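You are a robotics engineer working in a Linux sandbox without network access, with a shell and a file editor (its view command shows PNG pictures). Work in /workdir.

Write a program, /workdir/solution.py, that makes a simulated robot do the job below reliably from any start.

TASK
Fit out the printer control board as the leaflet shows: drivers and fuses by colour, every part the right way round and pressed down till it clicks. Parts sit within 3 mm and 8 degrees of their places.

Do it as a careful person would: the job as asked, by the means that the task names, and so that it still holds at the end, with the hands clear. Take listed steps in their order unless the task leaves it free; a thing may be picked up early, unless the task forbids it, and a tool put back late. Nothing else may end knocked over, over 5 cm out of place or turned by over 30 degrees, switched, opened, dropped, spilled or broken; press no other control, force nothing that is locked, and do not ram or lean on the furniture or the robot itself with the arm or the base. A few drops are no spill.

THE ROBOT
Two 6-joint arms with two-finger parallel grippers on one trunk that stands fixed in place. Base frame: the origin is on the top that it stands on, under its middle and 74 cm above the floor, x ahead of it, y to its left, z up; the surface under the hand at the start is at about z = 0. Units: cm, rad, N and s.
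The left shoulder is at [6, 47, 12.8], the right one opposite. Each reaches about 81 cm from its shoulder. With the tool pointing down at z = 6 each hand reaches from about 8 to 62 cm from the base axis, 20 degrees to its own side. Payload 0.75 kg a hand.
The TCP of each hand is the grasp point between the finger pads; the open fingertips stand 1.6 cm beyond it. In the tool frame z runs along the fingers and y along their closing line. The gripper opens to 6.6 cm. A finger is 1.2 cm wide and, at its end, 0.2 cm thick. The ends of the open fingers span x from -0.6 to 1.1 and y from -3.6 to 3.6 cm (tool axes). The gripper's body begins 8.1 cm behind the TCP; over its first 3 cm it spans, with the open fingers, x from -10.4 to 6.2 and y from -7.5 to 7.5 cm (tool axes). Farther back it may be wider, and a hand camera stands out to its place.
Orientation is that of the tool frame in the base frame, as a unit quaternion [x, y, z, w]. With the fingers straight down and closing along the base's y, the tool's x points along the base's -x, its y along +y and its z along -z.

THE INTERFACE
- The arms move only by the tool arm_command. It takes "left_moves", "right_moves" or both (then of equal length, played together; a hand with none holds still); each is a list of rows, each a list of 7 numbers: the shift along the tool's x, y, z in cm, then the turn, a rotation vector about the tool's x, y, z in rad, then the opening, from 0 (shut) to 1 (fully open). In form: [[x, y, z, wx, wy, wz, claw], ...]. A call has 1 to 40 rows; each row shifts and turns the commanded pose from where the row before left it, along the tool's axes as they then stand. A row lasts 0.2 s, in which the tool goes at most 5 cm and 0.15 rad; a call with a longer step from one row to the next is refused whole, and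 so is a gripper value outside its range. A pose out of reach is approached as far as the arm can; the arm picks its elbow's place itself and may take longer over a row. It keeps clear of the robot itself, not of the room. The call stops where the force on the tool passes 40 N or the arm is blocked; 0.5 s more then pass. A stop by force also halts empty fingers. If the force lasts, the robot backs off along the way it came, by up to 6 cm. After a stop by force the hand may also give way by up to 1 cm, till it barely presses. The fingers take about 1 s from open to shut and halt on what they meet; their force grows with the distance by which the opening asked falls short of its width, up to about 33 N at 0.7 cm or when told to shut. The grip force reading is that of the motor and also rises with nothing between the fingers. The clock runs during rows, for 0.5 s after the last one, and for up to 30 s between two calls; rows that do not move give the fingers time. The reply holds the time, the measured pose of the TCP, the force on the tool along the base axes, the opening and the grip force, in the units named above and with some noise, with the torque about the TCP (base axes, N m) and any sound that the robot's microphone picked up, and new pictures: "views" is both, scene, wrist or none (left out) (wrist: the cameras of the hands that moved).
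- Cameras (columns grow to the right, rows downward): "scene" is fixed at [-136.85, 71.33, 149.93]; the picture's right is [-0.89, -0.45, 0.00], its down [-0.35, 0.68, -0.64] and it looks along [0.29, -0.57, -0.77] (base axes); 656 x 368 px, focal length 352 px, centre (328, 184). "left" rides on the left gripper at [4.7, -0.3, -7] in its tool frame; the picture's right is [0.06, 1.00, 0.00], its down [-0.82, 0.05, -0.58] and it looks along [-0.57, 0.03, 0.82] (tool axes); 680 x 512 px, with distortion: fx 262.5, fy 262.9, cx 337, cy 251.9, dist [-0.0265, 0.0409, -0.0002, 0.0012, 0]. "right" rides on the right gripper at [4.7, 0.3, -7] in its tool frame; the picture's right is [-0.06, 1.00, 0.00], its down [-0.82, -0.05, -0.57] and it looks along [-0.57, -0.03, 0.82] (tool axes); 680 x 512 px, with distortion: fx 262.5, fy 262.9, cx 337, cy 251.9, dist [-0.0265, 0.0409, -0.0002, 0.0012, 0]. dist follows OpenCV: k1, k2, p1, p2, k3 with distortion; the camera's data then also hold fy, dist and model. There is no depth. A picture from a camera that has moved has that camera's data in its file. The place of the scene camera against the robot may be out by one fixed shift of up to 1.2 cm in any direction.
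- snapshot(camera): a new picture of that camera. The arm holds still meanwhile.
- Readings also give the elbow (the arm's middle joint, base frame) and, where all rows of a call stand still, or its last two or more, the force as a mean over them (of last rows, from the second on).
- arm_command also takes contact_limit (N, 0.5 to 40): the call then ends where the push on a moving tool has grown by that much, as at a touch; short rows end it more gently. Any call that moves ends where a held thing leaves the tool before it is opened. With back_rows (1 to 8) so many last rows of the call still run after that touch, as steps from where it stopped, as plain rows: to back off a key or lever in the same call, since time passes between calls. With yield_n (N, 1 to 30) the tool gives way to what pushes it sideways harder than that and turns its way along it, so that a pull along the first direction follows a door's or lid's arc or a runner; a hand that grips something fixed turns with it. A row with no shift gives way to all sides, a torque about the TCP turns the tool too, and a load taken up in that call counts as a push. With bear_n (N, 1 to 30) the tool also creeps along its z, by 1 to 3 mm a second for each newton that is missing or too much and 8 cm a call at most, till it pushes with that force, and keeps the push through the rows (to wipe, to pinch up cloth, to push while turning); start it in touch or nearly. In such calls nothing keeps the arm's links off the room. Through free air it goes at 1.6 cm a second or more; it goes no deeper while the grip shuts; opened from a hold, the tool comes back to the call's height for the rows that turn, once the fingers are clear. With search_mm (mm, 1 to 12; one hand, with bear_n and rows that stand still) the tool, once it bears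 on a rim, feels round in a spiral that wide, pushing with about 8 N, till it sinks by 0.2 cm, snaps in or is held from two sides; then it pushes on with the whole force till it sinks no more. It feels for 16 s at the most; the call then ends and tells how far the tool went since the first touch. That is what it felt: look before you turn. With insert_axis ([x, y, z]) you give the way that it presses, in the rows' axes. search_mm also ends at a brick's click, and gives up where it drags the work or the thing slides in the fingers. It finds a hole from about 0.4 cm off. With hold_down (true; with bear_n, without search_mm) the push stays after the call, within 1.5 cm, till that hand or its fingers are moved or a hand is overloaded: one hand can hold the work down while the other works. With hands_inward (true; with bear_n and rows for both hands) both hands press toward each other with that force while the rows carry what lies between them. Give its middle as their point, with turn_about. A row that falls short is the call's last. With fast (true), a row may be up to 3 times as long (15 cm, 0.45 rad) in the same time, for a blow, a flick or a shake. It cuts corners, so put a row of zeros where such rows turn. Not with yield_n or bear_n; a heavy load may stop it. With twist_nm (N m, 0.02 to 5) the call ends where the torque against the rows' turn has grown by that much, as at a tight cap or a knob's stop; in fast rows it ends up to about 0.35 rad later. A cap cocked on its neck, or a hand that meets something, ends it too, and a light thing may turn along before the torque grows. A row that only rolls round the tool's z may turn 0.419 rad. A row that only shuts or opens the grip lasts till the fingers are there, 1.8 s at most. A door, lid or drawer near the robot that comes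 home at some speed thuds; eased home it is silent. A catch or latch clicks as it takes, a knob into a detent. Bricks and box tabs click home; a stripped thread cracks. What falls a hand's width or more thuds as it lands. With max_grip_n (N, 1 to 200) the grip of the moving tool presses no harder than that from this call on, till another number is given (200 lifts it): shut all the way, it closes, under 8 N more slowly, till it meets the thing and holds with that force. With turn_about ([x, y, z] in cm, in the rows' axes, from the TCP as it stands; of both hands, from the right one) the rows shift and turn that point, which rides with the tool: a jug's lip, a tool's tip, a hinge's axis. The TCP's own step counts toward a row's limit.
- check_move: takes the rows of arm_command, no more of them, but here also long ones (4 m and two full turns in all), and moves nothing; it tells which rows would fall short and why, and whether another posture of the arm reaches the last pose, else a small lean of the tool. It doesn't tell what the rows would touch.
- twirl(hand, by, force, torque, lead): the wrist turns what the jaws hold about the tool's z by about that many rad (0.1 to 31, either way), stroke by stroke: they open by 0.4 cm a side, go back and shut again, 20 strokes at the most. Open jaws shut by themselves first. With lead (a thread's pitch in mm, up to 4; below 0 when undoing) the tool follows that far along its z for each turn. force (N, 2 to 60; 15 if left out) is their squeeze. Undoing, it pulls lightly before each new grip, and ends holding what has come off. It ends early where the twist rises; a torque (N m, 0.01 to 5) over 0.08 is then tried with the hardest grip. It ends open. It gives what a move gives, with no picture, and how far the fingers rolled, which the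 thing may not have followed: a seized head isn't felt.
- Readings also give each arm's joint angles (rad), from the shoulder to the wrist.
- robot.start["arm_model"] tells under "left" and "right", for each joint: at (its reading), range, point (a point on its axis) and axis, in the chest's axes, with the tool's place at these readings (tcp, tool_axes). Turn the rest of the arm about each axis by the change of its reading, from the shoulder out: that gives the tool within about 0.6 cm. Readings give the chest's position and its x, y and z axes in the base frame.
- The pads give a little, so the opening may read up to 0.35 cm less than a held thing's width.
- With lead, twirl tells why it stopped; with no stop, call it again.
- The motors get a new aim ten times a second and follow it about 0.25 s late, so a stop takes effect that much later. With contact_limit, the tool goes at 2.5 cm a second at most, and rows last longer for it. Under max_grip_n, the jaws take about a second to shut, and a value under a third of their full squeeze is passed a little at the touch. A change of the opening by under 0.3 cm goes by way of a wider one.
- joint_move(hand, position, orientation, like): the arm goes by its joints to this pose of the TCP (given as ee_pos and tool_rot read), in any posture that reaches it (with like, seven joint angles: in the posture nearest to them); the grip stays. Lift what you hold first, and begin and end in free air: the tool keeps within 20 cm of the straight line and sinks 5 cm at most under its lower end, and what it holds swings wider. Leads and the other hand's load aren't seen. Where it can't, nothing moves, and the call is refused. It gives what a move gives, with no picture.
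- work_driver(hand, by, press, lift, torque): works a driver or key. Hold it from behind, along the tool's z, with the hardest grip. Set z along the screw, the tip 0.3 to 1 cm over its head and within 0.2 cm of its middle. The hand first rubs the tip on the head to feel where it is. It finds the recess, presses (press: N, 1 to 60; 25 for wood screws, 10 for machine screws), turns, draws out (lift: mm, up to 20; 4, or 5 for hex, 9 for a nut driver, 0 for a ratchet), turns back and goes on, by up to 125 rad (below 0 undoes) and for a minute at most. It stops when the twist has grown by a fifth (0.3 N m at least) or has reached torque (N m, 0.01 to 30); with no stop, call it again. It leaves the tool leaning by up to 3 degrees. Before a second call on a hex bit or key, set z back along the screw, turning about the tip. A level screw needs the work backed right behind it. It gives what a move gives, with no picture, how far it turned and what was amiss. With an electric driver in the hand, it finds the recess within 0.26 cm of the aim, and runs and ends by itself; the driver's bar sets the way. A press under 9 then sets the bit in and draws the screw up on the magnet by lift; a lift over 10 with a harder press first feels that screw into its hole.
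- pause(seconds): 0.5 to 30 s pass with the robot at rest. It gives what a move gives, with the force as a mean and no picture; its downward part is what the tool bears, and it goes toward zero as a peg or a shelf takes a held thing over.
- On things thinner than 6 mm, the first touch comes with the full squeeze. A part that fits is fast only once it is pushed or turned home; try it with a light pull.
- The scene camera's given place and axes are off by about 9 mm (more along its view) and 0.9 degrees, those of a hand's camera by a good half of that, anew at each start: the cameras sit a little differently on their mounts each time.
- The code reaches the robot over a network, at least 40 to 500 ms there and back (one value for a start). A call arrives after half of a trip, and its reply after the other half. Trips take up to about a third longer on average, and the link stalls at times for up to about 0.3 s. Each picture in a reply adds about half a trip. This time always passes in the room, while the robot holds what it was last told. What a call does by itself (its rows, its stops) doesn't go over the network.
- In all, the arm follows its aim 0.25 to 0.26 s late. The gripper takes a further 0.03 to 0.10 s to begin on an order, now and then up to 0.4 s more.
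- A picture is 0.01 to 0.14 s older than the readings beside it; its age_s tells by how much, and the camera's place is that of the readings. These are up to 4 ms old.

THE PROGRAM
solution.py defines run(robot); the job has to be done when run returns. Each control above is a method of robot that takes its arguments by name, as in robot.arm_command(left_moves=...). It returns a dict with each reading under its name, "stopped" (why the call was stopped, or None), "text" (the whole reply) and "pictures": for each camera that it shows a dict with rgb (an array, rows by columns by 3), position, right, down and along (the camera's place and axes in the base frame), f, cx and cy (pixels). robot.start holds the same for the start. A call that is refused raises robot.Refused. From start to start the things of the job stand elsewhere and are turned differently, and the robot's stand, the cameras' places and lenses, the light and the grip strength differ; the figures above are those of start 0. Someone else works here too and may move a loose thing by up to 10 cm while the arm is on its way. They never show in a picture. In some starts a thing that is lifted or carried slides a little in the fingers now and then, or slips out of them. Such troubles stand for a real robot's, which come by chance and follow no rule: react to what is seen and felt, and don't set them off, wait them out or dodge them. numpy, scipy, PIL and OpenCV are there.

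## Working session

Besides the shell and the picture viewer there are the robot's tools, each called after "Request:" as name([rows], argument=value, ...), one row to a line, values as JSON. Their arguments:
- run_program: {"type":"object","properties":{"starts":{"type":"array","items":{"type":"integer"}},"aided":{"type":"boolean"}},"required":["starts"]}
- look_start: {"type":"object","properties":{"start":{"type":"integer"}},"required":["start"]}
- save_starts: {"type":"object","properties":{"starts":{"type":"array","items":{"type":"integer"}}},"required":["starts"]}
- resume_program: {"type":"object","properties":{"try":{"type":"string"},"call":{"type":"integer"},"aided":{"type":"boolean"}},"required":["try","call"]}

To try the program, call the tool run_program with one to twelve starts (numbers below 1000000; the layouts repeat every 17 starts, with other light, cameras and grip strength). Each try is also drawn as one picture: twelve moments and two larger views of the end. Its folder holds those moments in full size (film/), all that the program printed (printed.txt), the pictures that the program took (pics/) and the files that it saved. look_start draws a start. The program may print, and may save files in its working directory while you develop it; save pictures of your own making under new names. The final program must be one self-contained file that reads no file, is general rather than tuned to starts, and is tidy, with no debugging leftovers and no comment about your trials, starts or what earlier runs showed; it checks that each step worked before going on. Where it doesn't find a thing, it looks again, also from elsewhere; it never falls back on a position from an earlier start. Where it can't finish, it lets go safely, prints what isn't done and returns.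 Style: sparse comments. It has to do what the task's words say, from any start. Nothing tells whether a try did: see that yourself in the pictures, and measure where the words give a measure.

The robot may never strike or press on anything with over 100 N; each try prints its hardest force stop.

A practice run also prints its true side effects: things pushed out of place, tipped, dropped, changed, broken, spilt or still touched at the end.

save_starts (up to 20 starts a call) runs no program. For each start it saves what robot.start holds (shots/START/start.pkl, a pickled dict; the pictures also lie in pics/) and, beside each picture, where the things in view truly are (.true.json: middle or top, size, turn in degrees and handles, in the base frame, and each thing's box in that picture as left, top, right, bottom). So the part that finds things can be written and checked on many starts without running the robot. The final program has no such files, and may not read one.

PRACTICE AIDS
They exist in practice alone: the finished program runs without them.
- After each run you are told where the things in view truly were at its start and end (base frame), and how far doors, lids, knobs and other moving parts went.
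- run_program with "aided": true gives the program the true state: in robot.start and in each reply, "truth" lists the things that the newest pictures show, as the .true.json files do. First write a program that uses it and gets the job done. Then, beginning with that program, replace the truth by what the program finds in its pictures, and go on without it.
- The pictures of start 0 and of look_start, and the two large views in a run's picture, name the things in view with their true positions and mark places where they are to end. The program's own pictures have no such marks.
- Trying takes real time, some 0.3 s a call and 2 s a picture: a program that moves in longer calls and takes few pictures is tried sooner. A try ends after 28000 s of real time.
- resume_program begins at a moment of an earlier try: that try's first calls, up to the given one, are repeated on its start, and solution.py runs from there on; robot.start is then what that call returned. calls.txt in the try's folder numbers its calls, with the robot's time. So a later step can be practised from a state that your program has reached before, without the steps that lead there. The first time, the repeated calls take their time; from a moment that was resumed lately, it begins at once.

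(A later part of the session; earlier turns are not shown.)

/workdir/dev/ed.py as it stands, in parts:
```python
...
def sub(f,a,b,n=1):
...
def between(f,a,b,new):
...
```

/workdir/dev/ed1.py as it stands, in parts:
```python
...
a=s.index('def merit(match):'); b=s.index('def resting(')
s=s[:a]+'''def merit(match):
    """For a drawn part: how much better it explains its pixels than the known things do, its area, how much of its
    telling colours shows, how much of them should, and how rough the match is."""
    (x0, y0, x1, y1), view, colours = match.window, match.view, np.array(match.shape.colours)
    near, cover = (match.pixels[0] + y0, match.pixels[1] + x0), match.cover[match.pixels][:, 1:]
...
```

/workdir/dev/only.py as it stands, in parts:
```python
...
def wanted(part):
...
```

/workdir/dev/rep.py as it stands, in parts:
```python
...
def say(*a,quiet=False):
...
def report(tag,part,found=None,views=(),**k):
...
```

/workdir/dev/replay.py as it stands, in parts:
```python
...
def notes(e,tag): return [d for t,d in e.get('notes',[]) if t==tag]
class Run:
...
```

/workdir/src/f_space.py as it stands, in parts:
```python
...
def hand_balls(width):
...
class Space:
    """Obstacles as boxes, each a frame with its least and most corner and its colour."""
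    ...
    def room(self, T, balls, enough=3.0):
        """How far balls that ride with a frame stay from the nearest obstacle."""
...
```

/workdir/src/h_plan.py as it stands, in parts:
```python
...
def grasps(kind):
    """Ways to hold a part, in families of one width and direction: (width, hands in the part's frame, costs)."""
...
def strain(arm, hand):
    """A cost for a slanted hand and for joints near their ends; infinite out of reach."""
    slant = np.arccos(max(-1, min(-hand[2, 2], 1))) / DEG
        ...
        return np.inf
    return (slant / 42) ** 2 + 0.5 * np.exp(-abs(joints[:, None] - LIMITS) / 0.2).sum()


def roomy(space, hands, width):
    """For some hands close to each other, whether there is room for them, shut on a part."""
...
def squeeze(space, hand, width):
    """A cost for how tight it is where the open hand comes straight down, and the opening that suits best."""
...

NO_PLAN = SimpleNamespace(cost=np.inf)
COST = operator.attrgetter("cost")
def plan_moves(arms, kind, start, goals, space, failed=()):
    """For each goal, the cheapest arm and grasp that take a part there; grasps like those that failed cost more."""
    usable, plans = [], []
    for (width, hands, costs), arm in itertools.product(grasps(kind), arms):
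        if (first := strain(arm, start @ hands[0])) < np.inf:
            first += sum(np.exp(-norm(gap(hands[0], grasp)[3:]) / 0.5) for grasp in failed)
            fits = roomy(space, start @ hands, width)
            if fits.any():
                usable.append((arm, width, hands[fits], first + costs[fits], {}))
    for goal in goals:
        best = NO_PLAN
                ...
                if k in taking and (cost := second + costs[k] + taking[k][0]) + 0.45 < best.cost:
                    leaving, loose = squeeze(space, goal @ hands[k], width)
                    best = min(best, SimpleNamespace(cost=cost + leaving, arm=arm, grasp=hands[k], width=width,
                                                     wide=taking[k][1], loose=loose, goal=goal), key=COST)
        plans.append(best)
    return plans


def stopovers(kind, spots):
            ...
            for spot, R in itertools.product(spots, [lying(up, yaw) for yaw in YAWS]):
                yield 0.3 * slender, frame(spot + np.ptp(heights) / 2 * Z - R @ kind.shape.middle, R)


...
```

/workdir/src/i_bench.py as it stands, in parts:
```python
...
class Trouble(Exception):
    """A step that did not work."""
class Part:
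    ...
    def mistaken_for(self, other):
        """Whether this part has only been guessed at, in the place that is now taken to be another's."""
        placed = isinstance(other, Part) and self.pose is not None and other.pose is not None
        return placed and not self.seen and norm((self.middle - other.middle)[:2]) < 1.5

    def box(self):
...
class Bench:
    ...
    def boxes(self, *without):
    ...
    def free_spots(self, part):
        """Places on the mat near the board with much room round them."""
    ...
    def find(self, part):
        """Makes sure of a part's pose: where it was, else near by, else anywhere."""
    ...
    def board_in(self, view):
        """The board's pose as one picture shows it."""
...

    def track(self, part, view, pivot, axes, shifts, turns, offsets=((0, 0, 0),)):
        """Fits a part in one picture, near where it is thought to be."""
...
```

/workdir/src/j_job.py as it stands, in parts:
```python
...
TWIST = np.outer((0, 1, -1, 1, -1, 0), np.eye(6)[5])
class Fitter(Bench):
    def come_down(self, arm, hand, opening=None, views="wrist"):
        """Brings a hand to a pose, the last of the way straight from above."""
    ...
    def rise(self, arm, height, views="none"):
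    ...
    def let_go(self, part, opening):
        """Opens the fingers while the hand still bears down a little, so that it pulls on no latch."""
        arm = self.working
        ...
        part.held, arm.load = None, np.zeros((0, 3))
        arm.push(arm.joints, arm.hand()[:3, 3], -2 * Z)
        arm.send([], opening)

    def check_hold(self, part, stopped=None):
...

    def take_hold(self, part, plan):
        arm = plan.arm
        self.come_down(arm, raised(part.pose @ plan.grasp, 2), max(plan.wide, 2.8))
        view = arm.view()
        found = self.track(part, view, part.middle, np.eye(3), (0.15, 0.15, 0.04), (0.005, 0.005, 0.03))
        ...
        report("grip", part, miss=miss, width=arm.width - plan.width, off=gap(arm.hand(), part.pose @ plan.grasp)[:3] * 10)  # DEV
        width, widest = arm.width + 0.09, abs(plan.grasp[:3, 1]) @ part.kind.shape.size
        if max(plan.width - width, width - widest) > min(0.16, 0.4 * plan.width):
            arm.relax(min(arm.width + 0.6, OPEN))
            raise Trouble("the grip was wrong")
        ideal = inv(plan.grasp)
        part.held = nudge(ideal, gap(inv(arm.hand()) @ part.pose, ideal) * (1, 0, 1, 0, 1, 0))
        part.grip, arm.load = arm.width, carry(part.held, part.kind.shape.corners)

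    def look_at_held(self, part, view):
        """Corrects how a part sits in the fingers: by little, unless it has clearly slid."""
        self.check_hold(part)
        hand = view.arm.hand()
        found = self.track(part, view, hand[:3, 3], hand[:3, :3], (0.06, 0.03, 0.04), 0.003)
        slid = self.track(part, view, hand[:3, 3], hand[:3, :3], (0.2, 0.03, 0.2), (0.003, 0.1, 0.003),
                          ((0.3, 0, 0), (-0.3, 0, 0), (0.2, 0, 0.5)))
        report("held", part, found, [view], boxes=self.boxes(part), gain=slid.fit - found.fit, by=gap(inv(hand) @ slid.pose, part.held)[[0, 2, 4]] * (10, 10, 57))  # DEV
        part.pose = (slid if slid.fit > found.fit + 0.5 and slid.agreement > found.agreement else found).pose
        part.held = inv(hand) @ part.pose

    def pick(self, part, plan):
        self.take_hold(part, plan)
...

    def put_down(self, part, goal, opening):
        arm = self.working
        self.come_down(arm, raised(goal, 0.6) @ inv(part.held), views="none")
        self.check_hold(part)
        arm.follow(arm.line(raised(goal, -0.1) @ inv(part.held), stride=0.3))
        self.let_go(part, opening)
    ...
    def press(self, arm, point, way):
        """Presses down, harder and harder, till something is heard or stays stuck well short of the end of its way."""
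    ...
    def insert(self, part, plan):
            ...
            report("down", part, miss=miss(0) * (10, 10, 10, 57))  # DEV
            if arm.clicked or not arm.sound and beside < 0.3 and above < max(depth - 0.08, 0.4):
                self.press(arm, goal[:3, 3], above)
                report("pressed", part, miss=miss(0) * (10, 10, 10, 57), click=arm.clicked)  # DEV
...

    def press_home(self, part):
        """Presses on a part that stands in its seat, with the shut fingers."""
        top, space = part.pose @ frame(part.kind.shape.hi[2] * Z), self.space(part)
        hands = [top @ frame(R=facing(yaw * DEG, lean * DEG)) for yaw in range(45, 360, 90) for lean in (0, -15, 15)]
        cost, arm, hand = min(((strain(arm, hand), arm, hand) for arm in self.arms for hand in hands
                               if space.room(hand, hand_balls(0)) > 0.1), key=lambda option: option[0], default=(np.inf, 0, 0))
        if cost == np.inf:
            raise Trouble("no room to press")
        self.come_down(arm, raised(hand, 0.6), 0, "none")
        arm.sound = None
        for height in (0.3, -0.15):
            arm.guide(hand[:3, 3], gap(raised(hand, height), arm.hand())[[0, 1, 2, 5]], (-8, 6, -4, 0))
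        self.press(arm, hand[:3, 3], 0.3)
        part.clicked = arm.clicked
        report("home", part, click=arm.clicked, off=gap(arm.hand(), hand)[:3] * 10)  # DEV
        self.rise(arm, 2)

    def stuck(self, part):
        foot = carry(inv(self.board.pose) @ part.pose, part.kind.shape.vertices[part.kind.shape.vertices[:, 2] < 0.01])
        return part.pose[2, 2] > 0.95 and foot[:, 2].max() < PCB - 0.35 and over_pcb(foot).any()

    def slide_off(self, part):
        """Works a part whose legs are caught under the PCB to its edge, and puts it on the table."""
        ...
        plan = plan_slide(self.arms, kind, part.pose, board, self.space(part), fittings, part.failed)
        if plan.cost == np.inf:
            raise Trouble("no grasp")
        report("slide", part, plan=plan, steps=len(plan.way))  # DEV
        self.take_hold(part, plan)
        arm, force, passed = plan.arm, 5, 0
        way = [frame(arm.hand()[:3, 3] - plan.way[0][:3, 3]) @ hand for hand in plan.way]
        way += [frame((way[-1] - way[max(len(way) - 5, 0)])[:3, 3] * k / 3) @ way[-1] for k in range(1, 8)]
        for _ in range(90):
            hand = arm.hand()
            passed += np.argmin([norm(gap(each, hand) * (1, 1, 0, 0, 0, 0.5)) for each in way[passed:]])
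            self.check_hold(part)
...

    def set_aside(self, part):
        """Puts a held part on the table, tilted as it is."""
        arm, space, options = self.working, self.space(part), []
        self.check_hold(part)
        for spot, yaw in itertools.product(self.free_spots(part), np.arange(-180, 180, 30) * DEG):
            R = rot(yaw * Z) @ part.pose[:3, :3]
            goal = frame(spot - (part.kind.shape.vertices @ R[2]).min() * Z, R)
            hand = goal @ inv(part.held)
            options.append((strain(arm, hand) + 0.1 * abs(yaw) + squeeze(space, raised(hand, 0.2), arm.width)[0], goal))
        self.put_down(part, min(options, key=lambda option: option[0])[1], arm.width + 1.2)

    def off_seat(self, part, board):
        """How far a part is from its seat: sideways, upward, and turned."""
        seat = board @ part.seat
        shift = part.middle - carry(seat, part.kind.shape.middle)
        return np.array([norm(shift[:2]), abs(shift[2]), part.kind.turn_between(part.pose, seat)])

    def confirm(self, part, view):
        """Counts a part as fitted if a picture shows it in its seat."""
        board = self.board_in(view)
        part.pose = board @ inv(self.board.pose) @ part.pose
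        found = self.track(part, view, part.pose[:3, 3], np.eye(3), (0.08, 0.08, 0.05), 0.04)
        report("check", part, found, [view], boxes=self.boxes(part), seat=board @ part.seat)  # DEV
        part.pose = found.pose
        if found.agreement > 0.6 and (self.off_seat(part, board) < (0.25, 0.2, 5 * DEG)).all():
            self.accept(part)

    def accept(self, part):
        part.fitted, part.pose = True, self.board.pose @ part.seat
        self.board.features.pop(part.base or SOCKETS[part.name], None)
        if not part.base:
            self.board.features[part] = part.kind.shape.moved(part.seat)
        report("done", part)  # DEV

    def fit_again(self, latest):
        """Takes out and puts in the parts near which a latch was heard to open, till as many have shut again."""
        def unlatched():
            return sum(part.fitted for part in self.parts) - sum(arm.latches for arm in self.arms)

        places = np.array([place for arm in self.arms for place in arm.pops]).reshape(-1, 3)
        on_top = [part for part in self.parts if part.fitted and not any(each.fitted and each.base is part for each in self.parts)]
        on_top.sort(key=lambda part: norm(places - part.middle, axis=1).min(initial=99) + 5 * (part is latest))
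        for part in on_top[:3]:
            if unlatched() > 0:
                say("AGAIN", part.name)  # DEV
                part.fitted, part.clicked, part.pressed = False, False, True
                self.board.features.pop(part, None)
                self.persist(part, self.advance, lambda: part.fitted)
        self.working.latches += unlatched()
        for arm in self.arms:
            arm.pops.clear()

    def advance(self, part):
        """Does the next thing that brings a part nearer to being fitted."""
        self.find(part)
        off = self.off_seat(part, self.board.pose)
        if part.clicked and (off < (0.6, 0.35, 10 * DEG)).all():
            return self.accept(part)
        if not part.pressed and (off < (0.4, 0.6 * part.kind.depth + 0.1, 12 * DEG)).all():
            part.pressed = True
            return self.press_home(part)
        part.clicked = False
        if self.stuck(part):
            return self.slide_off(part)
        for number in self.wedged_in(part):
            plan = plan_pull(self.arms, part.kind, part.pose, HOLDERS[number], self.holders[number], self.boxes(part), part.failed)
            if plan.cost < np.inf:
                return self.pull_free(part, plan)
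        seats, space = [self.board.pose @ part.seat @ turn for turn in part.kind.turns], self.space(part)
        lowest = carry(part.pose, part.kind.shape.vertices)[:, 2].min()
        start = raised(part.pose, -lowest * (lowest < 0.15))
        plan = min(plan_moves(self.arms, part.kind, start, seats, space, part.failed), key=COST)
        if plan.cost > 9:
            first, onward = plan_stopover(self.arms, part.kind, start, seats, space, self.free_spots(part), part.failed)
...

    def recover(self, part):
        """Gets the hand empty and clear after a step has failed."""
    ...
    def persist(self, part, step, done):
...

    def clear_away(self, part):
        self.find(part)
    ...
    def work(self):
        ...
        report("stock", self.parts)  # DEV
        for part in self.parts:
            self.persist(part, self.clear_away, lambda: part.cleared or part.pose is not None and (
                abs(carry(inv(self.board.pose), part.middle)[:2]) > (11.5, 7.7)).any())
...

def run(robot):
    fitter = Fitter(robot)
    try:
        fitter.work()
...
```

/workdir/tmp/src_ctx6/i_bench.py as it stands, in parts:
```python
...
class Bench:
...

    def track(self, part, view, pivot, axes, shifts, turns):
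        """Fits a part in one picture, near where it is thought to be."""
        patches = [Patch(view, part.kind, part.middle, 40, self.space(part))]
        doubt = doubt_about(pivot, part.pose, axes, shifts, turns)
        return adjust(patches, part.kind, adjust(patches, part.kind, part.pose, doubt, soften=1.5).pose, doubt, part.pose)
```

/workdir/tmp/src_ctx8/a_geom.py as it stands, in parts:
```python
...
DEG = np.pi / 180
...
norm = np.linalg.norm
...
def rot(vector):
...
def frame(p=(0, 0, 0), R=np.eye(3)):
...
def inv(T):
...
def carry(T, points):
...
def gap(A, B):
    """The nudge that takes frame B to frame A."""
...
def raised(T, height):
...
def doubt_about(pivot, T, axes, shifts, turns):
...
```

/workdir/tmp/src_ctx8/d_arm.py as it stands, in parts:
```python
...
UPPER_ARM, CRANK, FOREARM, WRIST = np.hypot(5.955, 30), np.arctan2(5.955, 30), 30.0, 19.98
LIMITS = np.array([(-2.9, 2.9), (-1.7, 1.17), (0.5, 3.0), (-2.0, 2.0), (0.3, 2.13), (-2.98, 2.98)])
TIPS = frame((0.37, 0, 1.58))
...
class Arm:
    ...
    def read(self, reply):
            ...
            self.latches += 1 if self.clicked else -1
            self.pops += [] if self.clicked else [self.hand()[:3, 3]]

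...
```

View /workdir/tmp/v.png

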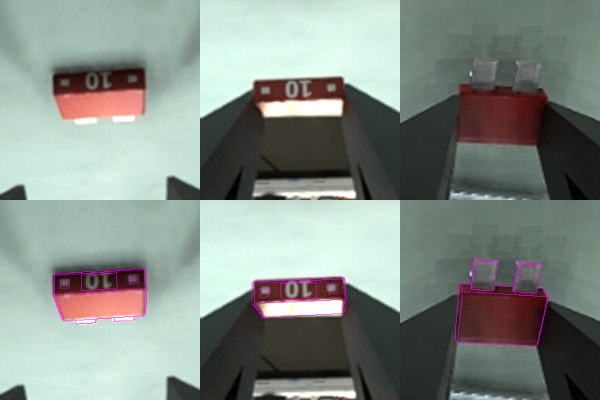

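```bash
cd /workdir; cat > tmp/b.py <<'E'
from replay import *
np.set_printoptions(precision=1,suppress=True,linewidth=200)
Q=[]
for f in sorted(glob.glob('/workdir/runs/02[2-6]_start*')):
    try: R=Run(f+'/slim.pkl')
    except Exception: continue
    L=R.L
    for i,e in enumerate(L):
        for d in notes(e,'grip'):
            side='left' if 'left_moves' in e['args'] else 'right'; a=R.arms[side]
            a.read(dict(L[i-1],heard=None)); H0=a.hand(); q0=a.joints; f0=a.force; a.read(dict(e,heard=None)); H1=a.hand()
            s=notes(L[i-1],'settle')[-1]
            Q.append(((H1-H0)[2,3]*10,f[-11:],i,d['name'][:12],side[0],a.joints[1:3]*10,'dq',(a.joints-q0)*1e3,'b',s['bias'][:3]*1e3,'w',s['way'][1:3],'missz',round(s['miss'][2]*10,1),s['left'],f0[2],'z%.2f'%H0[2,3]))
z=np.array([q[0] for q in Q]); print(len(z),np.percentile(z,[1,5,25,50,75,95,99]))
for q in sorted(Q,key=lambda q:-q[0])[:22]: print('%.1f'%q[0],*q[1:])
for q in sorted(Q,key=lambda q:q[0])[:4]: print('%.1f'%q[0],*q[1:])
E
./py tmp/b.py
```

```text
412 [-1.2 -0.6 -0.1 -0.   0.1  0.5  1.4]
4.8 022_start27 434 brown fuse r [8.3 9.4] dq [ -0.4  -0.4 -15.5  -0.3  11.9   0.1] b [-0.4 -3.7  6.7] w [ 1. -1.] missz -1.7 0 1.1 z0.34
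4.7 026_start41 455 brown fuse l [10.1  6.2] dq [ -0.2   0.5 -16.8   0.   13.2   1.1] b [ -0.4 -10.2  12. ] w [ 1. -1.] missz -1.0 0 -1.7 z0.12
3.2 026_start41 419 brown fuse l [9.9 6.7] dq [  0.2   0.8 -12.4  -0.2   9.9  -0.1] b [-1.2 -4.1 -2.4] w [ 1. -1.] missz 1.9 0 0.9 z-0.13
2.2 026_start39 245 red driver l [9.8 6.7] dq [ 0.1  0.7 -8.3 -0.1  3.6 -1.2] b [ 0.   1.6 -1.3] w [ 1. -1.] missz -0.5 0 -0.8 z0.78
1.5 025_start31 87 yellow drive r [8.3 9.5] dq [-0.3 -0.2 -4.6  0.6  6.2 -4.3] b [ -0.6  -5.6 -11.1] w [ 1. -1.] missz 1.8 0 -1.4 z0.50
1.4 022_start27 153 yellow drive r [ 6.  13.1] dq [ 0.4 -0.  -4.9 -2.2  7.   3.4] b [-1.7 -1.2  6.5] w [ 1. -1.] missz 0.1 0 -0.2 z2.26
1.3 026_start41 374 brown fuse l [10.   6.3] dq [ -0.5   3.9 -12.    2.2  12.4  -0.5] b [ 1.1 -0.8 12. ] w [ 1.  -0.9] missz -3.9 0 2.0 z0.49
1.2 026_start36 788 red fuse l [ 7.7 10.7] dq [ 0.1 -0.  -4.1  1.   2.1 -0. ] b [ 2.8  3.2 -3.3] w [ 1. -1.] missz -0.8 0 -0.8 z0.19
1.2 023_start18 161 narrow plug r [ 7.4 11. ] dq [-0.2 -0.7 -2.8 -0.   6.1 -0. ] b [ 0.3 -4.1  4.3] w [ 1. -1.] missz -0.9 0 -0.9 z1.30
1.0 026_start40 757 card r [10.   6.1] dq [ 0.3 -1.  -1.4 -1.8  2.4  0.5] b [-1.  -6.   3.8] w [ 1. -1.] missz 0.9 1 -1.6 z2.57
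0.9 026_start35 393 heat sink of l [ 7.8 10.4] dq [ 0.1  0.5 -4.   0.2  5.4  1.2] b [-0.6  0.8  2.7] w [ 1. -1.] missz -1.0 0 1.8 z0.65
0.9 024_start22 107 radio l [ 6.  13.5] dq [-0.4 -2.2  0.9 -0.3 -2.1  1.7] b [6.  2.  3.1] w [1. 1.] missz 0.6 0 9.0 z1.69
0.8 026_start40 284 heat sink of r [ 5.1 14.5] dq [-0.5 -0.1 -2.7  3.2  5.2  0.1] b [ 0.9 -0.8 -9.7] w [ 1. -1.] missz 0.5 0 -2.4 z3.33
0.7 023_start22 211 blue fuse r [ 6.1 13.9] dq [ 3.1 -1.3 -0.3 -0.9  3.6  1.8] b [ 2.1 -0.8 -0.2] w [1.  0.9] missz 1.5 0 10.1 z-0.02
0.7 026_start39 698 relay r [ 4.1 16.5] dq [-0.  -0.1 -2.4 -0.   2.7 -0. ] b [-0.4 -0.3 -6.8] w [ 1. -1.] missz 1.0 0 -1.8 z2.21
0.6 026_start36 861 red fuse r [ 5.7 16.7] dq [-0.3 -1.  -0.3  1.5  0.  -7.3] b [-1.5  3.6  3.2] w [1.  0.9] missz 0.0 1 6.5 z0.46
0.6 022_start23 110 pink driver r [8.7 8.7] dq [ 0.2  0.2 -2.3  0.1  2.4  0. ] b [ 0.1 -0.1 -4.4] w [ 1. -1.] missz 0.4 1 -1.5 z0.86
0.6 024_start24 73 blue fuse l [ 5.2 18.6] dq [ 0.2 -1.3 -0.3 -3.7  0.5  1.3] b [-1.1  0.2  8.5] w [ 1. -1.] missz -0.0 0 6.2 z0.53
0.6 026_start39 631 blue fuse r [ 4.7 18.3] dq [-2.6 -0.5 -1.1 -1.8 -0.6  3.6] b [0.5 4.6 5.1] w [1.  0.9] missz -1.0 0 6.2 z0.34
0.5 024_start22 58 radio l [ 6.2 13.2] dq [-1.  -0.6 -0.6  0.2  3.  -0.5] b [ 2.6  4.1 -2. ] w [1. 1.] missz 0.2 0 5.8 z1.69
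0.5 024_start17 125 brown fuse r [ 5.9 15.9] dq [-0.9 -0.6  0.7 -0.   7.1 -3.7] b [4.7 7.6 3.7] w [1. 1.] missz -1.1 0 9.0 z0.48
0.5 026_start36 347 heat sink of r [ 5.8 13.3] dq [-0.6  0.2 -2.1  1.   2.4 -0.5] b [-1.   1.4 -8.1] w [ 0.9 -1. ] missz 1.7 0 -2.0 z2.62
-1.9 025_start14 84 yellow drive r [ 8.  10.1] dq [ 0.7  1.7  3.3 -1.3 -2.5  2.3] b [  1.3   8.9 -12. ] w [1. 1.] missz 0.2 3 4.0 z0.65
-1.5 026_start41 210 heat sink of r [ 5.2 15.3] dq [ 0.1 -0.3  6.2 -0.6 -4.2 -0. ] b [-1.   1.6  2. ] w [1. 1.] missz -0.6 3 5.6 z0.66
-1.4 023_start25 129 brown fuse r [9.  7.9] dq [-0.1 -0.   4.5 -1.9 -2.7  0.5] b [ -0.9   7.2 -12. ] w [ 1. -1.] missz 0.3 0 0.7 z2.39
-1.2 022_start20 98 pink driver r [ 8.  10.1] dq [ 0.4  0.5  3.1  0.7 -0.7  0.1] b [ 0.2  3.7 -3.2] w [1. 1.] missz -0.4 3 5.4 z0.78
```

```bash
cd /workdir; cat > tmp/b.py <<'E'
from replay import *
np.set_printoptions(precision=1,suppress=True,linewidth=200)
Q=[]
for f in sorted(glob.glob('/workdir/runs/02[0-6]_start*')):
    try: R=Run(f+'/slim.pkl')
    except Exception: continue
    L=R.L
    for i,e in enumerate(L):
        for d in notes(e,'held'):
            side='left' if 'left_moves' in e['args'] else 'right'
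            Q.append((d['gain'],f[-11:],i,d['name'][:14],d['fit'],d['by'],gap(d['found'],d['pose'])[:3]*10))
print(len(Q))
for q in sorted(Q,key=lambda q:-q[0])[:16]: print('%.2f'%q[0],*q[1:4],'%.2f'%q[4],*q[5:])
print()
for q in sorted(Q,key=lambda q:-norm(q[6]))[:10]: print('%.2f'%q[0],*q[1:4],'%.2f'%q[4],*q[5:])
E
./py tmp/b.py; sed -n '1,110p' src/g_scene.py
```

```text
from f_space import *

# ---------------------------------------------------------------- recognising a part

SPAN = 1.3
SUPPORTS = np.array([0, 0.65, PCB, PCB + 0.7])
YAWS = np.arange(0, 360, 20) * DEG
UPS = sorted((np.array(up) / norm(up) for up in itertools.product((0, 1, -1), repeat=3) if any(up)), key=np.count_nonzero)


def surprise(difference, tint=0):
    """How unlikely a difference of colours is; `tint` gives more weight to what is not one of brightness."""
    squares = (1 + tint) * (difference ** 2).sum(-1) - tint * difference.sum(-1) ** 2 / 3
    return np.log1p(np.minimum(squares, 3000) / 120)


class Crop(View):
    """The piece of a picture round a point, with the colour and the depth of what is known to lie there."""

    def __init__(self, view, point, radius, resolution, space):
        spot = carry(inv(view.camera), point)
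        pixels = view.focal[0] / max(spot[2], 1)
        scale, half = min(1, resolution / pixels), int(min(radius * pixels * norm(view.rays(view.project(spot))), 250))
        corner = view.project(spot).astype(int) - half
        rgb, clear = (view.patch(image, *corner, *corner + 2 * half) for image in (view.rgb, view.clear))
        self.width = self.height = max(int(2 * half * scale), 1)
        scale, size = self.width / (2 * half), (self.width, self.height)
        self.rgb, self.clear = (cv2.resize(image, size, interpolation=cv2.INTER_AREA) for image in (rgb, clear))
        self.focal, self.centre = view.focal * scale, (view.centre - corner + 0.5) * scale - 0.5
        self.camera, self.blur, self.pixels = view.camera, max(view.blur * scale, 0.55), pixels * scale
        rays = self.rays((np.indices((56, 56))[::-1].reshape(2, -1).T + 0.5) * self.width / 56 - 0.5)
        self.known, depth = (each.reshape(56, 56) for each in space.cast(self.camera[:3, 3], rays @ self.camera[:3, :3].T))
        self.depth = cv2.resize(np.where(self.known == "mat", np.inf, depth), size, interpolation=cv2.INTER_NEAREST_EXACT)


class Patch(Crop):
    """A crop that tells how much better a part's colours explain each pixel than the known things do."""

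    def __init__(self, view, kind, point, resolution, space):
        super().__init__(view, point, norm(kind.shape.size) / 2 + SPAN, resolution, space)
        size, self.tint = self.clear.shape, kind.tint
        self.strange = surprise(self.rgb + 255)
        for colour in np.unique(self.known):
            mask = (self.known == colour).astype(np.uint8)
            inner, outer = (cv2.resize(each, size) > 0 for each in (mask, grow(mask, 2)))
            miss = self.miss("steel" if colour == "mirror" else colour) + 0.8
            if colour in ("mat", "tray", "lacquer") and self.clear[inner].any():
                ground = nearest_shade(np.median(self.rgb[inner & (self.clear > 0)], 0)[None, None], COLOURS[colour])[0, 0]
                light = np.clip(self.rgb @ ground / (ground @ ground), 0.62, 1.15)
                miss = surprise(self.rgb - light[..., None] * ground, self.tint)
            self.strange[outer] = np.minimum(self.strange, miss)[outer]
        self.gains = {colour: self.clear * (self.strange - 0.3 - self.miss(colour)) for colour in set(kind.shape.colours)}
        self.gains["mirror"] = 0 * self.strange
        own = kind.telling if kind.colour == "black" else [kind.colour]
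        likely = np.maximum(np.max([self.gains[colour] for colour in own], 0) - 0.5, 0)
        self.agreeing = {colour: self.miss(colour) < np.clip(self.strange - 0.6, 0.7, 1.6) for colour in kind.telling}
        self.likely = cv2.morphologyEx(likely, cv2.MORPH_OPEN, np.ones((2 * int(0.5 + self.blur) + 1,) * 2))
        self.foreign, self.halo = 1 - np.minimum(likely / 1.5, 1), 0.5 if kind.colour == "black" else 0.9

    def miss(self, colour):
        return surprise(self.rgb - nearest_shade(self.rgb, COLOURS[colour]), self.tint)

    def scores(self, shape, T, places):
        """How well a shape's colours fit, turned as in T, with its middle at each of some places."""
        T = inv(self.camera) @ T
        middle, pixels = self.project(carry(T, shape.middle)), self.project(carry(T, shape.corners))
        window = np.r_[pixels.min(0), pixels.max(0) + 2].astype(int)
        groups, total = shape.group[shape.draw(self, T, window, 2)], 0 * self.strange
        for colour, gain in self.gains.items():
            mask = np.array([0] + [c == colour != "mirror" for c in shape.colours], np.float32)[groups]
            if mask.sum() > 12:
                mask = cv2.resize(mask, None, fx=0.5, fy=0.5, interpolation=cv2.INTER_AREA)
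                total = total + cv2.filter2D(gain, -1, mask, anchor=np.rint(middle - window[:2]).astype(int).tolist(),
                                             borderType=cv2.BORDER_CONSTANT)
        return map_coordinates(total, self.project(carry(inv(self.camera), places)).T[::-1], order=1) * self.worth(T)

    def worth(self, T):
        """The area that a pixel stands for."""
        return T[2, 3] ** 3 / norm(T[:3, 3]) / self.focal.prod()


def merit(match):
    """For a drawn part: how much better it explains its pixels than the known things do, its area, how much of its
    telling colours shows, how much of them should, and how rough the match is."""
    (x0, y0, x1, y1), view, colours = match.window, match.view, np.array(match.shape.colours)
    near, cover = (match.pixels[0] + y0, match.pixels[1] + x0), match.cover[match.pixels][:, 1:]
    allowed = nearest_shade(match.paints[None], [COLOURS[colour] for colour in colours])[0]
    miss = surprise(match.residual + cover @ (match.paints - allowed), view.tint)
    # Metal mirrors any colour, so it only has to stand out from what lies behind it.
    backdrops = [match.behind[match.pixels], *match.paints[(colours != "metal") & (cover.max(0) > 0.9)]]
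    contrast = np.min([surprise(view.rgb[near] - backdrop) for backdrop in backdrops], 0)
    glint = np.maximum(view.strange[near], contrast) + 0.7 * np.minimum(contrast, 1.5) - 1.9
    metal = np.clip(4 * cover @ (colours == "metal") - 0.5, 0, 1)
    plain = np.minimum(cover @ np.where(colours == "mirror", 0.45, 3), 1) * (1 - metal)
    beyond = np.ones_like(view.clear)
    beyond[y0:y1, x0:x1] = match.cover[..., 0] > 0.9
    beside = beyond & (cv2.distanceTransform(beyond, cv2.DIST_L2, 3) < view.halo * view.pixels)
    score = plain @ (view.strange[near] - miss) + metal @ glint - (view.likely * beside).sum()
    agreeing = np.concatenate([mask[near][cover @ (colours == colour) > 0.85] for colour, mask in view.agreeing.items()])
    return np.array([score, cover.sum(), agreeing.sum(), agreeing.size, plain @ miss]) * view.worth(match.T)


def judge(patches, kind, T, matches=None):
    matches = matches or [Match(patch, kind.shape, inv(patch.camera) @ T) for patch in patches]
    score, area, agreeing, telling, rough = sum((merit(match) for match in matches if match.seen > 0.2), np.zeros(5))
    return SimpleNamespace(kind=kind, pose=T, middle=carry(T, kind.shape.middle), score=score / len(patches),
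                           fit=score / (area + 0.5), agreement=agreeing / (telling + 0.1), rough=rough / (area + 0.1))


def resting(shape, T):Traceback (most recent call last):
  File "/workdir/tmp/b.py", line 11, in <module>
    Q.append((d['gain'],f[-11:],i,d['name'][:14],d['fit'],d['by'],gap(d['found'],d['pose'])[:3]*10))
              ~^^^^^^^^
KeyError: 'gain'
```

```bash
cd /workdir; sed -i "s/02\[0-6\]_start/02[2-6]_start/" tmp/b.py; ./py tmp/b.py
```

```text
701
1.75 026_start36 769 red fuse -0.59 [ -7.6 -13.8 -35.7] [1.4 0.1 0.7]
0.53 022_start27 334 brown fuse 0.50 [-2.  13.1 45.9] [ 0.1 -0.2  0.1]
0.50 023_start25 75 brown fuse 0.93 [ -2.4   6.6 -16.1] [ 0.5 -0.8 -1. ]
0.42 026_start35 913 card -0.10 [ 6.2 -3.1  3.3] [0.  0.7 0.5]
0.36 022_start20 180 heat sink of t 1.61 [-0.9  3.6 -5.2] [ 1.9 -0.1 -1.5]
0.36 026_start41 321 radio 0.77 [ 0.6 -0.1  4.6] [-0.2  0.   0.2]
0.32 026_start41 324 radio 0.46 [-1.7  1.8 16.6] [-0.1  0.8 -0.9]
0.32 026_start42 560 blue fuse 1.32 [ 0.7  8.2 23.1] [-0.3 -0.1 -0.3]
0.29 022_start23 283 red fuse 0.25 [ 4.  -7.9 -0.8] [ 0.1 -0.9 -0.6]
0.25 022_start21 408 radio 0.22 [-11.5   7.2 -26.1] [-0.3  0.   0.2]
0.24 026_start40 323 heat sink of t 0.72 [ 1.8 -5.   7.6] [0.1 0.8 1.1]
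0.22 022_start20 255 brown fuse 0.52 [ 0.3  5.7 -2.5] [-0.  -0.1 -0.3]
0.20 022_start27 197 heat sink of t 1.59 [ -4.    3.7 -19.7] [-0.6 -0.2 -0.2]
0.19 026_start38 392 radio 0.68 [ 7.3  2.2 33.9] [0.1 0.2 0.8]
0.19 023_start25 78 brown fuse 0.90 [  2.6  -5.9 -27.2] [-1.5 -0.3 -1.2]
0.19 026_start41 551 wide plug 1.29 [-0.5  1.6  2.7] [ 0.5 -0.6 -1. ]

0.00 022_start27 435 brown fuse 1.71 [-2.2 -5.2  6.5] [1.9 2.5 1.3]
0.06 022_start21 486 wide plug 0.76 [-0.3  3.5 -1.9] [-0.6  0.1 -3.2]
-0.01 026_start41 456 brown fuse 1.63 [ -2.5   0.1 -10.6] [ 0.3 -2.5  2. ]
0.36 022_start20 180 heat sink of t 1.61 [-0.9  3.6 -5.2] [ 1.9 -0.1 -1.5]
0.04 026_start41 420 brown fuse 1.75 [ -3.5   3.8 -13.7] [ 0.6 -2.   1.3]
-0.05 023_start29 182 radio 0.96 [ 2.   5.4 31.5] [ 0.8 -0.3 -2.1]
0.01 026_start40 239 heat sink of t 1.73 [ 1.5 -1.8 -2.2] [-1.6 -0.1  1.3]
0.15 026_start40 556 radio -0.39 [-1.1  7.7  7.9] [-0.  -0.1 -2.1]
0.11 026_start42 322 heat sink of t 1.54 [0.9 3.  2.6] [ 0.   1.1 -1.7]
0.01 024_start22 312 relay 1.34 [0.8 2.1 0.8] [-0.2  1.8 -0.8]
```

```bash
cd /workdir; cp -r src tmp/src_ctx9; cat > tmp/e.py <<'E'
from ed import *
J='/workdir/src/j_job.py'; H='/workdir/src/h_plan.py'; A='/workdir/src/d_arm.py'; B='/workdir/src/i_bench.py'
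sub(A,'(0.3, 2.13)','(0.2, 2.13)')
sub(A,'[self.hand()[:3, 3]]','[(self.hand(), self.width)]')
sub(B,'placed = isinstance(other, Part) and self.pose is not None and other.pose is not None','placed = isinstance(other, Part) and other.held is None and self.pose is not None and other.pose is not None')
sub(H,'''    return (slant / 42) ** 2 + 0.5 * np.exp(-abs(joints[:, None] - LIMITS) / 0.2).sum()''',
'''    straightness = np.exp((LIMITS[:, 0] - joints) / 0.25) @ (0, 0, 2, 0, 0.4, 0)
    return (slant / 42) ** 2 + straightness + 0.5 * np.exp(-abs(joints[:, None] - LIMITS) / 0.2).sum()''')
sub(H,'A cost for a slanted hand and for joints near their ends;','A cost for a slanted hand, a straight elbow or wrist, and joints near their ends;')
between(H,'    usable, plans = [], []\n','    for goal in goals:','''    usable, plans = [], []
    for width, hands, costs in grasps(kind):
        if (start @ hands[0])[2, 2] < -0.45 and (fits := roomy(space, start @ hands, width)).any():
            costs = costs[fits] + sum(np.exp(-norm(gap(hands[0], grasp)[3:]) / 0.5) for grasp in failed)
            usable += [(arm, width, hands[fits], first + costs, {})
                       for arm in arms if (first := strain(arm, start @ hands[fits][0])) < np.inf]
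''')
sub(H,'''                    leaving, loose = squeeze(space, goal @ hands[k], width)
                    best = min(best, SimpleNamespace(cost=cost + leaving, arm=arm, grasp=hands[k], width=width,
                                                     wide=taking[k][1], loose=loose, goal=goal), key=COST)
''','''                    leaving, loose = squeeze(space, goal @ hands[k], width)
                    if cost + leaving < best.cost and strain(arm, start @ hands[k]) + strain(arm, goal @ hands[k]) < np.inf:
                        best = SimpleNamespace(cost=cost + leaving, arm=arm, grasp=hands[k], width=width,
                                               wide=taking[k][1], loose=loose, goal=goal)
''')
sub(H,'frame(spot + np.ptp(heights) / 2 * Z - R @ kind.shape.middle, R)','frame(spot + (np.ptp(heights) / 2 + GRAZE) * Z - R @ kind.shape.middle, R)')
sub(H,'''NO_PLAN = SimpleNamespace''','''# A part on the table is planned for as if this much higher, since the fingertips may graze the mat.
GRAZE = 0.1
NO_PLAN = SimpleNamespace''')
sub(J,'''        """Opens the fingers while the hand still bears down a little, so that it pulls on no latch."""''','''        """Opens the fingers; after a click the hand bears down a little meanwhile, so that it pulls on no latch."""''')
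sub(J,'''        arm.push(arm.joints, arm.hand()[:3, 3], -2 * Z)
''','''        if not part.base:
            arm.push(arm.joints, arm.hand()[:3, 3], -2 * Z)
''')
sub(J,'''        if max(plan.width - width, width - widest) > min(0.16, 0.4 * plan.width):''','''        deep, meant = (-carry(T, part.kind.shape.vertices)[:, 2].min() for T in (inv(arm.hand()) @ part.pose, ideal))
        if max(plan.width - width, width - widest) > min(0.16, 0.4 * plan.width) or deep < 0.55 * meant:''')
sub(J,'''        ideal = inv(plan.grasp)
''','')
sub(J,'width, widest = arm.width + 0.09, abs','ideal, width, widest = inv(plan.grasp), arm.width + 0.09, abs')
between(J,'    def look_at_held(','    def pick(','''    def look_at_held(self, part, view):
        """Corrects how a part sits in the fingers."""
        self.check_hold(part)
        hand = view.arm.hand()
        found = self.track(part, view, hand[:3, 3], hand[:3, :3], (0.06, 0.03, 0.04), 0.003)
        report("held", part, found, [view], boxes=self.boxes(part))  # DEV
        part.pose, part.held = found.pose, inv(hand) @ found.pose

''')
between(B,'    def track(',None,'''    def track(self, part, view, pivot, axes, shifts, turns):
        """Fits a part in one picture, near where it is thought to be."""
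        kind, patches = part.kind, [Patch(view, part.kind, part.middle, 40, self.space(part))]
        doubt = doubt_about(pivot, part.pose, axes, shifts, turns)
        return adjust(patches, kind, adjust(patches, kind, part.pose, doubt, soften=1.5).pose, doubt, part.pose)
''')
sub(J,'raised(goal, 0.6) @ inv(part.held), views="none")','raised(goal, 0.5) @ inv(part.held), views="none")')
sub(J,'arm.line(raised(goal, -0.1) @','arm.line(raised(goal, -2 * GRAZE) @')
sub(J,'''            if arm.clicked or not arm.sound and beside < 0.3 and above < max(depth - 0.08, 0.4):
''','''            if part.base:
                # A heat sink that latches while it is held levers its driver loose, so it is only laid on.
                if arm.sound or beside < 0.16 and above < 0.47:
                    return
            elif arm.clicked or not arm.sound and beside < 0.3 and above < depth - 0.08:
''')
between(J,'    def press_home(','    def stuck(','''    def press_home(self, part):
        """Presses on a part that stands in its seat with the shut fingers, best of the hand that saw it there."""
        def effort(option):
            arm, hand = option
            return strain(arm, hand) + 0.5 * norm(gap(hand, arm.hand())[3:]) + (arm is not self.working)

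        top, space = part.pose @ frame(part.kind.shape.hi[2] * Z), self.space(part)
        hands = [top @ frame(R=facing(yaw * DEG, lean * DEG)) for yaw in range(0, 360, 45) for lean in (0, -15, 15)]
        options = [(arm, hand) for hand in hands if space.room(hand, hand_balls(0)) > 0.1 for arm in self.arms]
        if not options:
            raise Trouble("no room to press")
        arm, hand = min(options, key=effort)
        self.come_down(arm, raised(hand, 0.6), 0, "none")
        arm.sound = None
        for height in (0.3, -0.15):
            arm.guide(hand[:3, 3], gap(raised(hand, height), arm.hand())[[0, 1, 2, 5]], (-8, 6, -4, 0))
        if not arm.sound:
            self.press(arm, hand[:3, 3], 0.3)
        report("home", part, click=arm.clicked, off=gap(arm.hand(), hand)[:3] * 10)  # DEV
        self.draw_back(part)

''')
between(J,'    def set_aside(','    def off_seat(','''    def set_aside(self, part):
        """Puts a held part on the table, tilted as it is."""
        arm, space, options = self.working, Space(self.boxes(part)[1:]), []
        self.check_hold(part)
        for spot, yaw in itertools.product(self.free_spots(part), np.arange(-180, 180, 30) * DEG):
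            R = rot(yaw * Z) @ part.pose[:3, :3]
            goal = frame(spot + (GRAZE - (part.kind.shape.vertices @ R[2]).min()) * Z, R)
            hand = goal @ inv(part.held)
            options.append((strain(arm, hand) + 0.1 * abs(yaw) - 3 * space.room(hand, hand_balls(arm.width + 1.2), 1), goal))
        self.put_down(part, min(options, key=lambda option: option[0])[1], arm.width + 1.2)

    def move_aside(self, part):
        """Takes a part out of the way. A heat sink is slid off its driver first, which would else come up with it."""
        self.find(part)
        start = self.standing(part)
        plan = plan_moves(self.arms, part.kind, start, [raised(start, 1)], self.space(part), part.failed)[0]
        self.take_hold(part, plan)
        if part.base and self.off_seat(part, self.board.pose)[0] < 0.5:
            hand = plan.arm.hand()
            for force in (4, 7, 10, 14, 18, 24):
                if norm(gap(plan.arm.hand(), hand)[:3]) < 0.4:
                    plan.arm.push(plan.arm.reach(hand, -1), hand[:3, 3], force * self.board.pose[:3, 1] - 3 * Z, 0.07 * TWIST)
                    say("pry", force, gap(plan.arm.hand(), hand)[:3] * 10, plan.arm.force)  # DEV
        self.rise(plan.arm, 2.5)
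        self.set_aside(part)
        part.cleared = True

''')
between(J,'    def confirm(','    def accept(','''    def shows_in_seat(self, part, view, proud):
        """Whether a picture shows a part in its seat, or so much above it."""
        board = raised(self.board_in(view), proud)
        part.pose = board @ part.seat
        found = self.track(part, view, part.pose[:3, 3], np.eye(3), (0.08, 0.08, 0.05), 0.04)
        report("check", part, found, [view], boxes=self.boxes(part), seat=board @ part.seat)  # DEV
        part.pose = found.pose
        return found.agreement > 0.6 and (self.off_seat(part, board) < (0.25, 0.2, 5 * DEG)).all()

    def draw_back(self, part):
        """Lifts the hand from a part that it has put in, and counts that as fitted if it clicked and looks so."""
        arm = self.working
        self.rise(arm, 2.5, "wrist")
        part.clicked, part.pose = arm.clicked or bool(part.base and arm.sound), self.board.pose @ part.seat
        part.pressed |= bool(arm.sound)
        if part.clicked and self.shows_in_seat(part, arm.view(), 0):
            self.accept(part)
        elif part.base and not part.pressed and self.shows_in_seat(part, arm.view(), 0.13):
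            self.press_home(part)

''')
sub(J,'''        top, space = part.pose @ frame(part.kind.shape.hi[2] * Z), self.space(part)
''','''        top, space, part.pressed = part.pose @ frame(part.kind.shape.hi[2] * Z), self.space(part), True
''')
between(J,'    def fit_again(','    def advance(','''    def fit_again(self, latest):
        """Takes out and puts in the parts near which a latch was heard to open, till as many have shut again."""
        def unlatched():
            return sum(part.fitted for part in self.parts) - sum(arm.latches for arm in self.arms)

        def distance(part):
            rooms = [Space([part.box()]).room(hand, hand_balls(width), 50) for arm in self.arms for hand, width in arm.pops]
            return min(rooms, default=0) + 2 * (part is latest and not part.base)

        near = sorted((part for part in self.parts if part.fitted), key=distance)
        for lowest in list(dict.fromkeys(part.base or part for part in near))[:3]:
            if unlatched() > 0:
                say("AGAIN", lowest.name)  # DEV
                stack = [part for part in self.parts if part.fitted and lowest in (part, part.base)]
                self.board.features.pop(lowest, None)
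                for part in stack:
                    part.fitted, part.clicked, part.cleared, part.pressed = False, False, False, True
                for part in stack[1:]:
                    self.persist(part, self.move_aside, lambda: part.cleared)
                for part in stack:
                    self.fit(part)
        self.working.latches += unlatched()
        for arm in self.arms:
            arm.pops.clear()

    @staticmethod
    def standing(part):
        lowest = carry(part.pose, part.kind.shape.vertices)[:, 2].min()
        return raised(part.pose, (GRAZE - lowest) * (lowest < 0.15))

    def make_way(self, part):
        """Moves the loose parts that lie close to one."""
        middle = part.middle
        for other in self.parts:
            if other is not part and not other.fitted and other.pose is not None and norm(other.middle - middle) < 3.5:
                other.cleared = False
                self.persist(other, self.move_aside, lambda: other.cleared)

''')
sub(J,'''            part.pressed = True
            return self.press_home(part)''','''            return self.press_home(part)''')
sub(J,'''        lowest = carry(part.pose, part.kind.shape.vertices)[:, 2].min()
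        start = raised(part.pose, -lowest * (lowest < 0.15))
''','''        start = self.standing(part)
''')
between(J,'''        if plan.cost == np.inf:
            raise Trouble("no grasp")
        report("plan"''','    def recover(','''        if plan.cost == np.inf:
            self.make_way(part)
        else: report("plan", part, plan=plan)  # DEV
        self.pick(part, plan)
        self.insert(part, plan)
        self.let_go(part, plan.loose)
        part.pressed = False
        self.draw_back(part)

''')
sub(J,'''        if plan.cost == np.inf:
            raise Trouble("no grasp")
        report("slide", part, plan=plan, steps=len(plan.way))  # DEV''','''        if plan.cost < np.inf: report("slide", part, plan=plan, steps=len(plan.way))  # DEV''')
sub(J,'''    def take_hold(self, part, plan):
''','''    def take_hold(self, part, plan):
        if plan.cost == np.inf:
            raise Trouble("no grasp")
''')
sub(J,'''    def clear_away(''','''    def fit(self, part):
        if not part.base or part.base.fitted:
            self.persist(part, self.advance, lambda: part.fitted)

    def clear_away(''')
between(J,'''        for part in self.parts:
            if not wanted''','\n\ndef run(','''        for part in 2 * self.parts:
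            if not wanted(part): continue  # DEV
            part.searches = 0
            self.fit(part)
            self.fit_again(part)
''')
E
./py tmp/e.py; cat dev/ed.py; cat dev/t_plan.py | head -50; cat dev/t_stage.py | head -40
```

```text
import re
def sub(f,a,b,n=1):
    s=open(f).read(); assert a in s,(f,a); open(f,'w').write(s.replace(a,b) if n==0 else s.replace(a,b,n))
def between(f,a,b,new):
    s=open(f).read(); i=s.index(a); j=s.index(b,i) if b else len(s); open(f,'w').write(s[:i]+new+s[j:])
from replay import *
from j_job import *
import time
np.set_printoptions(precision=1,suppress=True)
LS=load('data/layouts.pkl'); C=load('data/survey_calib.pkl'); L0=load('data/013_start1.pkl')[0]
def make(n):
    F=Fitter(Fake(L0)); T=LS[n]; arms,vs,place,_=survey(n); c=Chart(vs,.6); H=c.holders()
    off=np.mean([H[t['name'][0]=='f'][:3,3]-t['centre'] for t in T if t['name'] in('driver holder','fuse holder')],0)*(1,1,0)
    F.board.place=place; F.holders=H; F.leaflets=c.leaflets()
    for t in T:
        k=kind_of(t['name'])
        if k:
            p=next(p for p in F.parts if p.kind is k and p.pose is None); R=rot(t['yaw']*DEG*Z)@rot(t['tilt']*DEG*(X if 'wide' in k.name else Y)); p.pose=frame(t['centre']+off-R@k.shape.middle,R); p.t=t
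            p.pose=raised(p.pose,max(0,-carry(p.pose,k.shape.vertices)[:,2].min()))
    F.clutter=c.clutter(F.boxes()[1:]); return F
if __name__=='__main__':
  for n in map(int,sys.argv[1].split(',')):
    F=make(n); s=''; t00=time.process_time()
    for p in F.parts:
        if p.pose is None: continue
        t0=time.process_time(); B=F.board.pose; sp=F.space(p); seats=[B@p.seat@u for u in p.kind.turns]
        if F.stuck(p):
            fit=Space([(inv(B)@T,lo,hi,c) for T,lo,hi,c in F.boxes(p,PLATE)[1:] if norm(carry(T,np.add(lo,hi)/2)-p.middle)<14])
            pl=plan_slide(F.arms,p.kind,p.pose,B,sp,fit,[])
            s+='\n  SLIDE %s %.1f'%(p.name,pl.cost)+(' %s w%.1f h%.2f n%d %s->%s turn %.0f'%(pl.arm.side,pl.width,pl.grasp[2,3],len(pl.way),(inv(B)@pl.way[0])[:2,3],(inv(B)@pl.way[-1])[:2,3],gap(pl.way[-1],pl.way[0])[5]/DEG) if pl.cost<np.inf else '')+' %.0fs;'%(time.process_time()-t0)
        else:
            pl=min(plan_moves(F.arms,p.kind,p.pose,seats,sp),key=COST)
            if pl.cost>6: s+=' %s t%d %.1f;'%(p.kind.name,p.t['tilt'],pl.cost)
            if pl.cost>9:
                a,b=plan_stopover(F.arms,p.kind,p.pose,seats,sp,F.free_spots(p),[]); s+='[%.1f %.1f %s %.0fs]'%(a.cost,b,a.cost<np.inf and (a.goal[:2,3],a.goal[2,:3]),time.process_time()-t0)
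        p.pose=seats[0]
    print(n,len(F.clutter),'%.0fs'%(time.process_time()-t00),s.replace('array',''),flush=True)
from replay import *
from j_job import *
import time
np.set_printoptions(precision=2,suppress=True)
R=Run('runs/022_start27/log.pkl'); arms=list(R.arms.values())
for i in (326,357,):
    d=space_at(R,i); k=KINDS[d['kind']]; sp=Space(d['boxes']); T=d['found']; T=raised(T,-carry(T,k.shape.vertices)[:,2].min())
    p=[p for p in parts_in_order() if p.kind is k][0]; seats=[R.B@p.seat@u for u in k.turns]; t=time.time()
    a,b=plan_stopover(arms,k,T,seats,sp,[np.array([34.5,0,0]),np.array([12,-18,0]),np.array([44,0,0])],[]); print('   ',a.cost,b,a.goal[:3].T.ravel(),time.time()-t)
    for y in (-8,0,8): print([round(x.cost,1) for x in plan_moves(arms,k,nudge(a.goal,np.r_[0,0,0,0,0,y*DEG]),seats,sp)])
```

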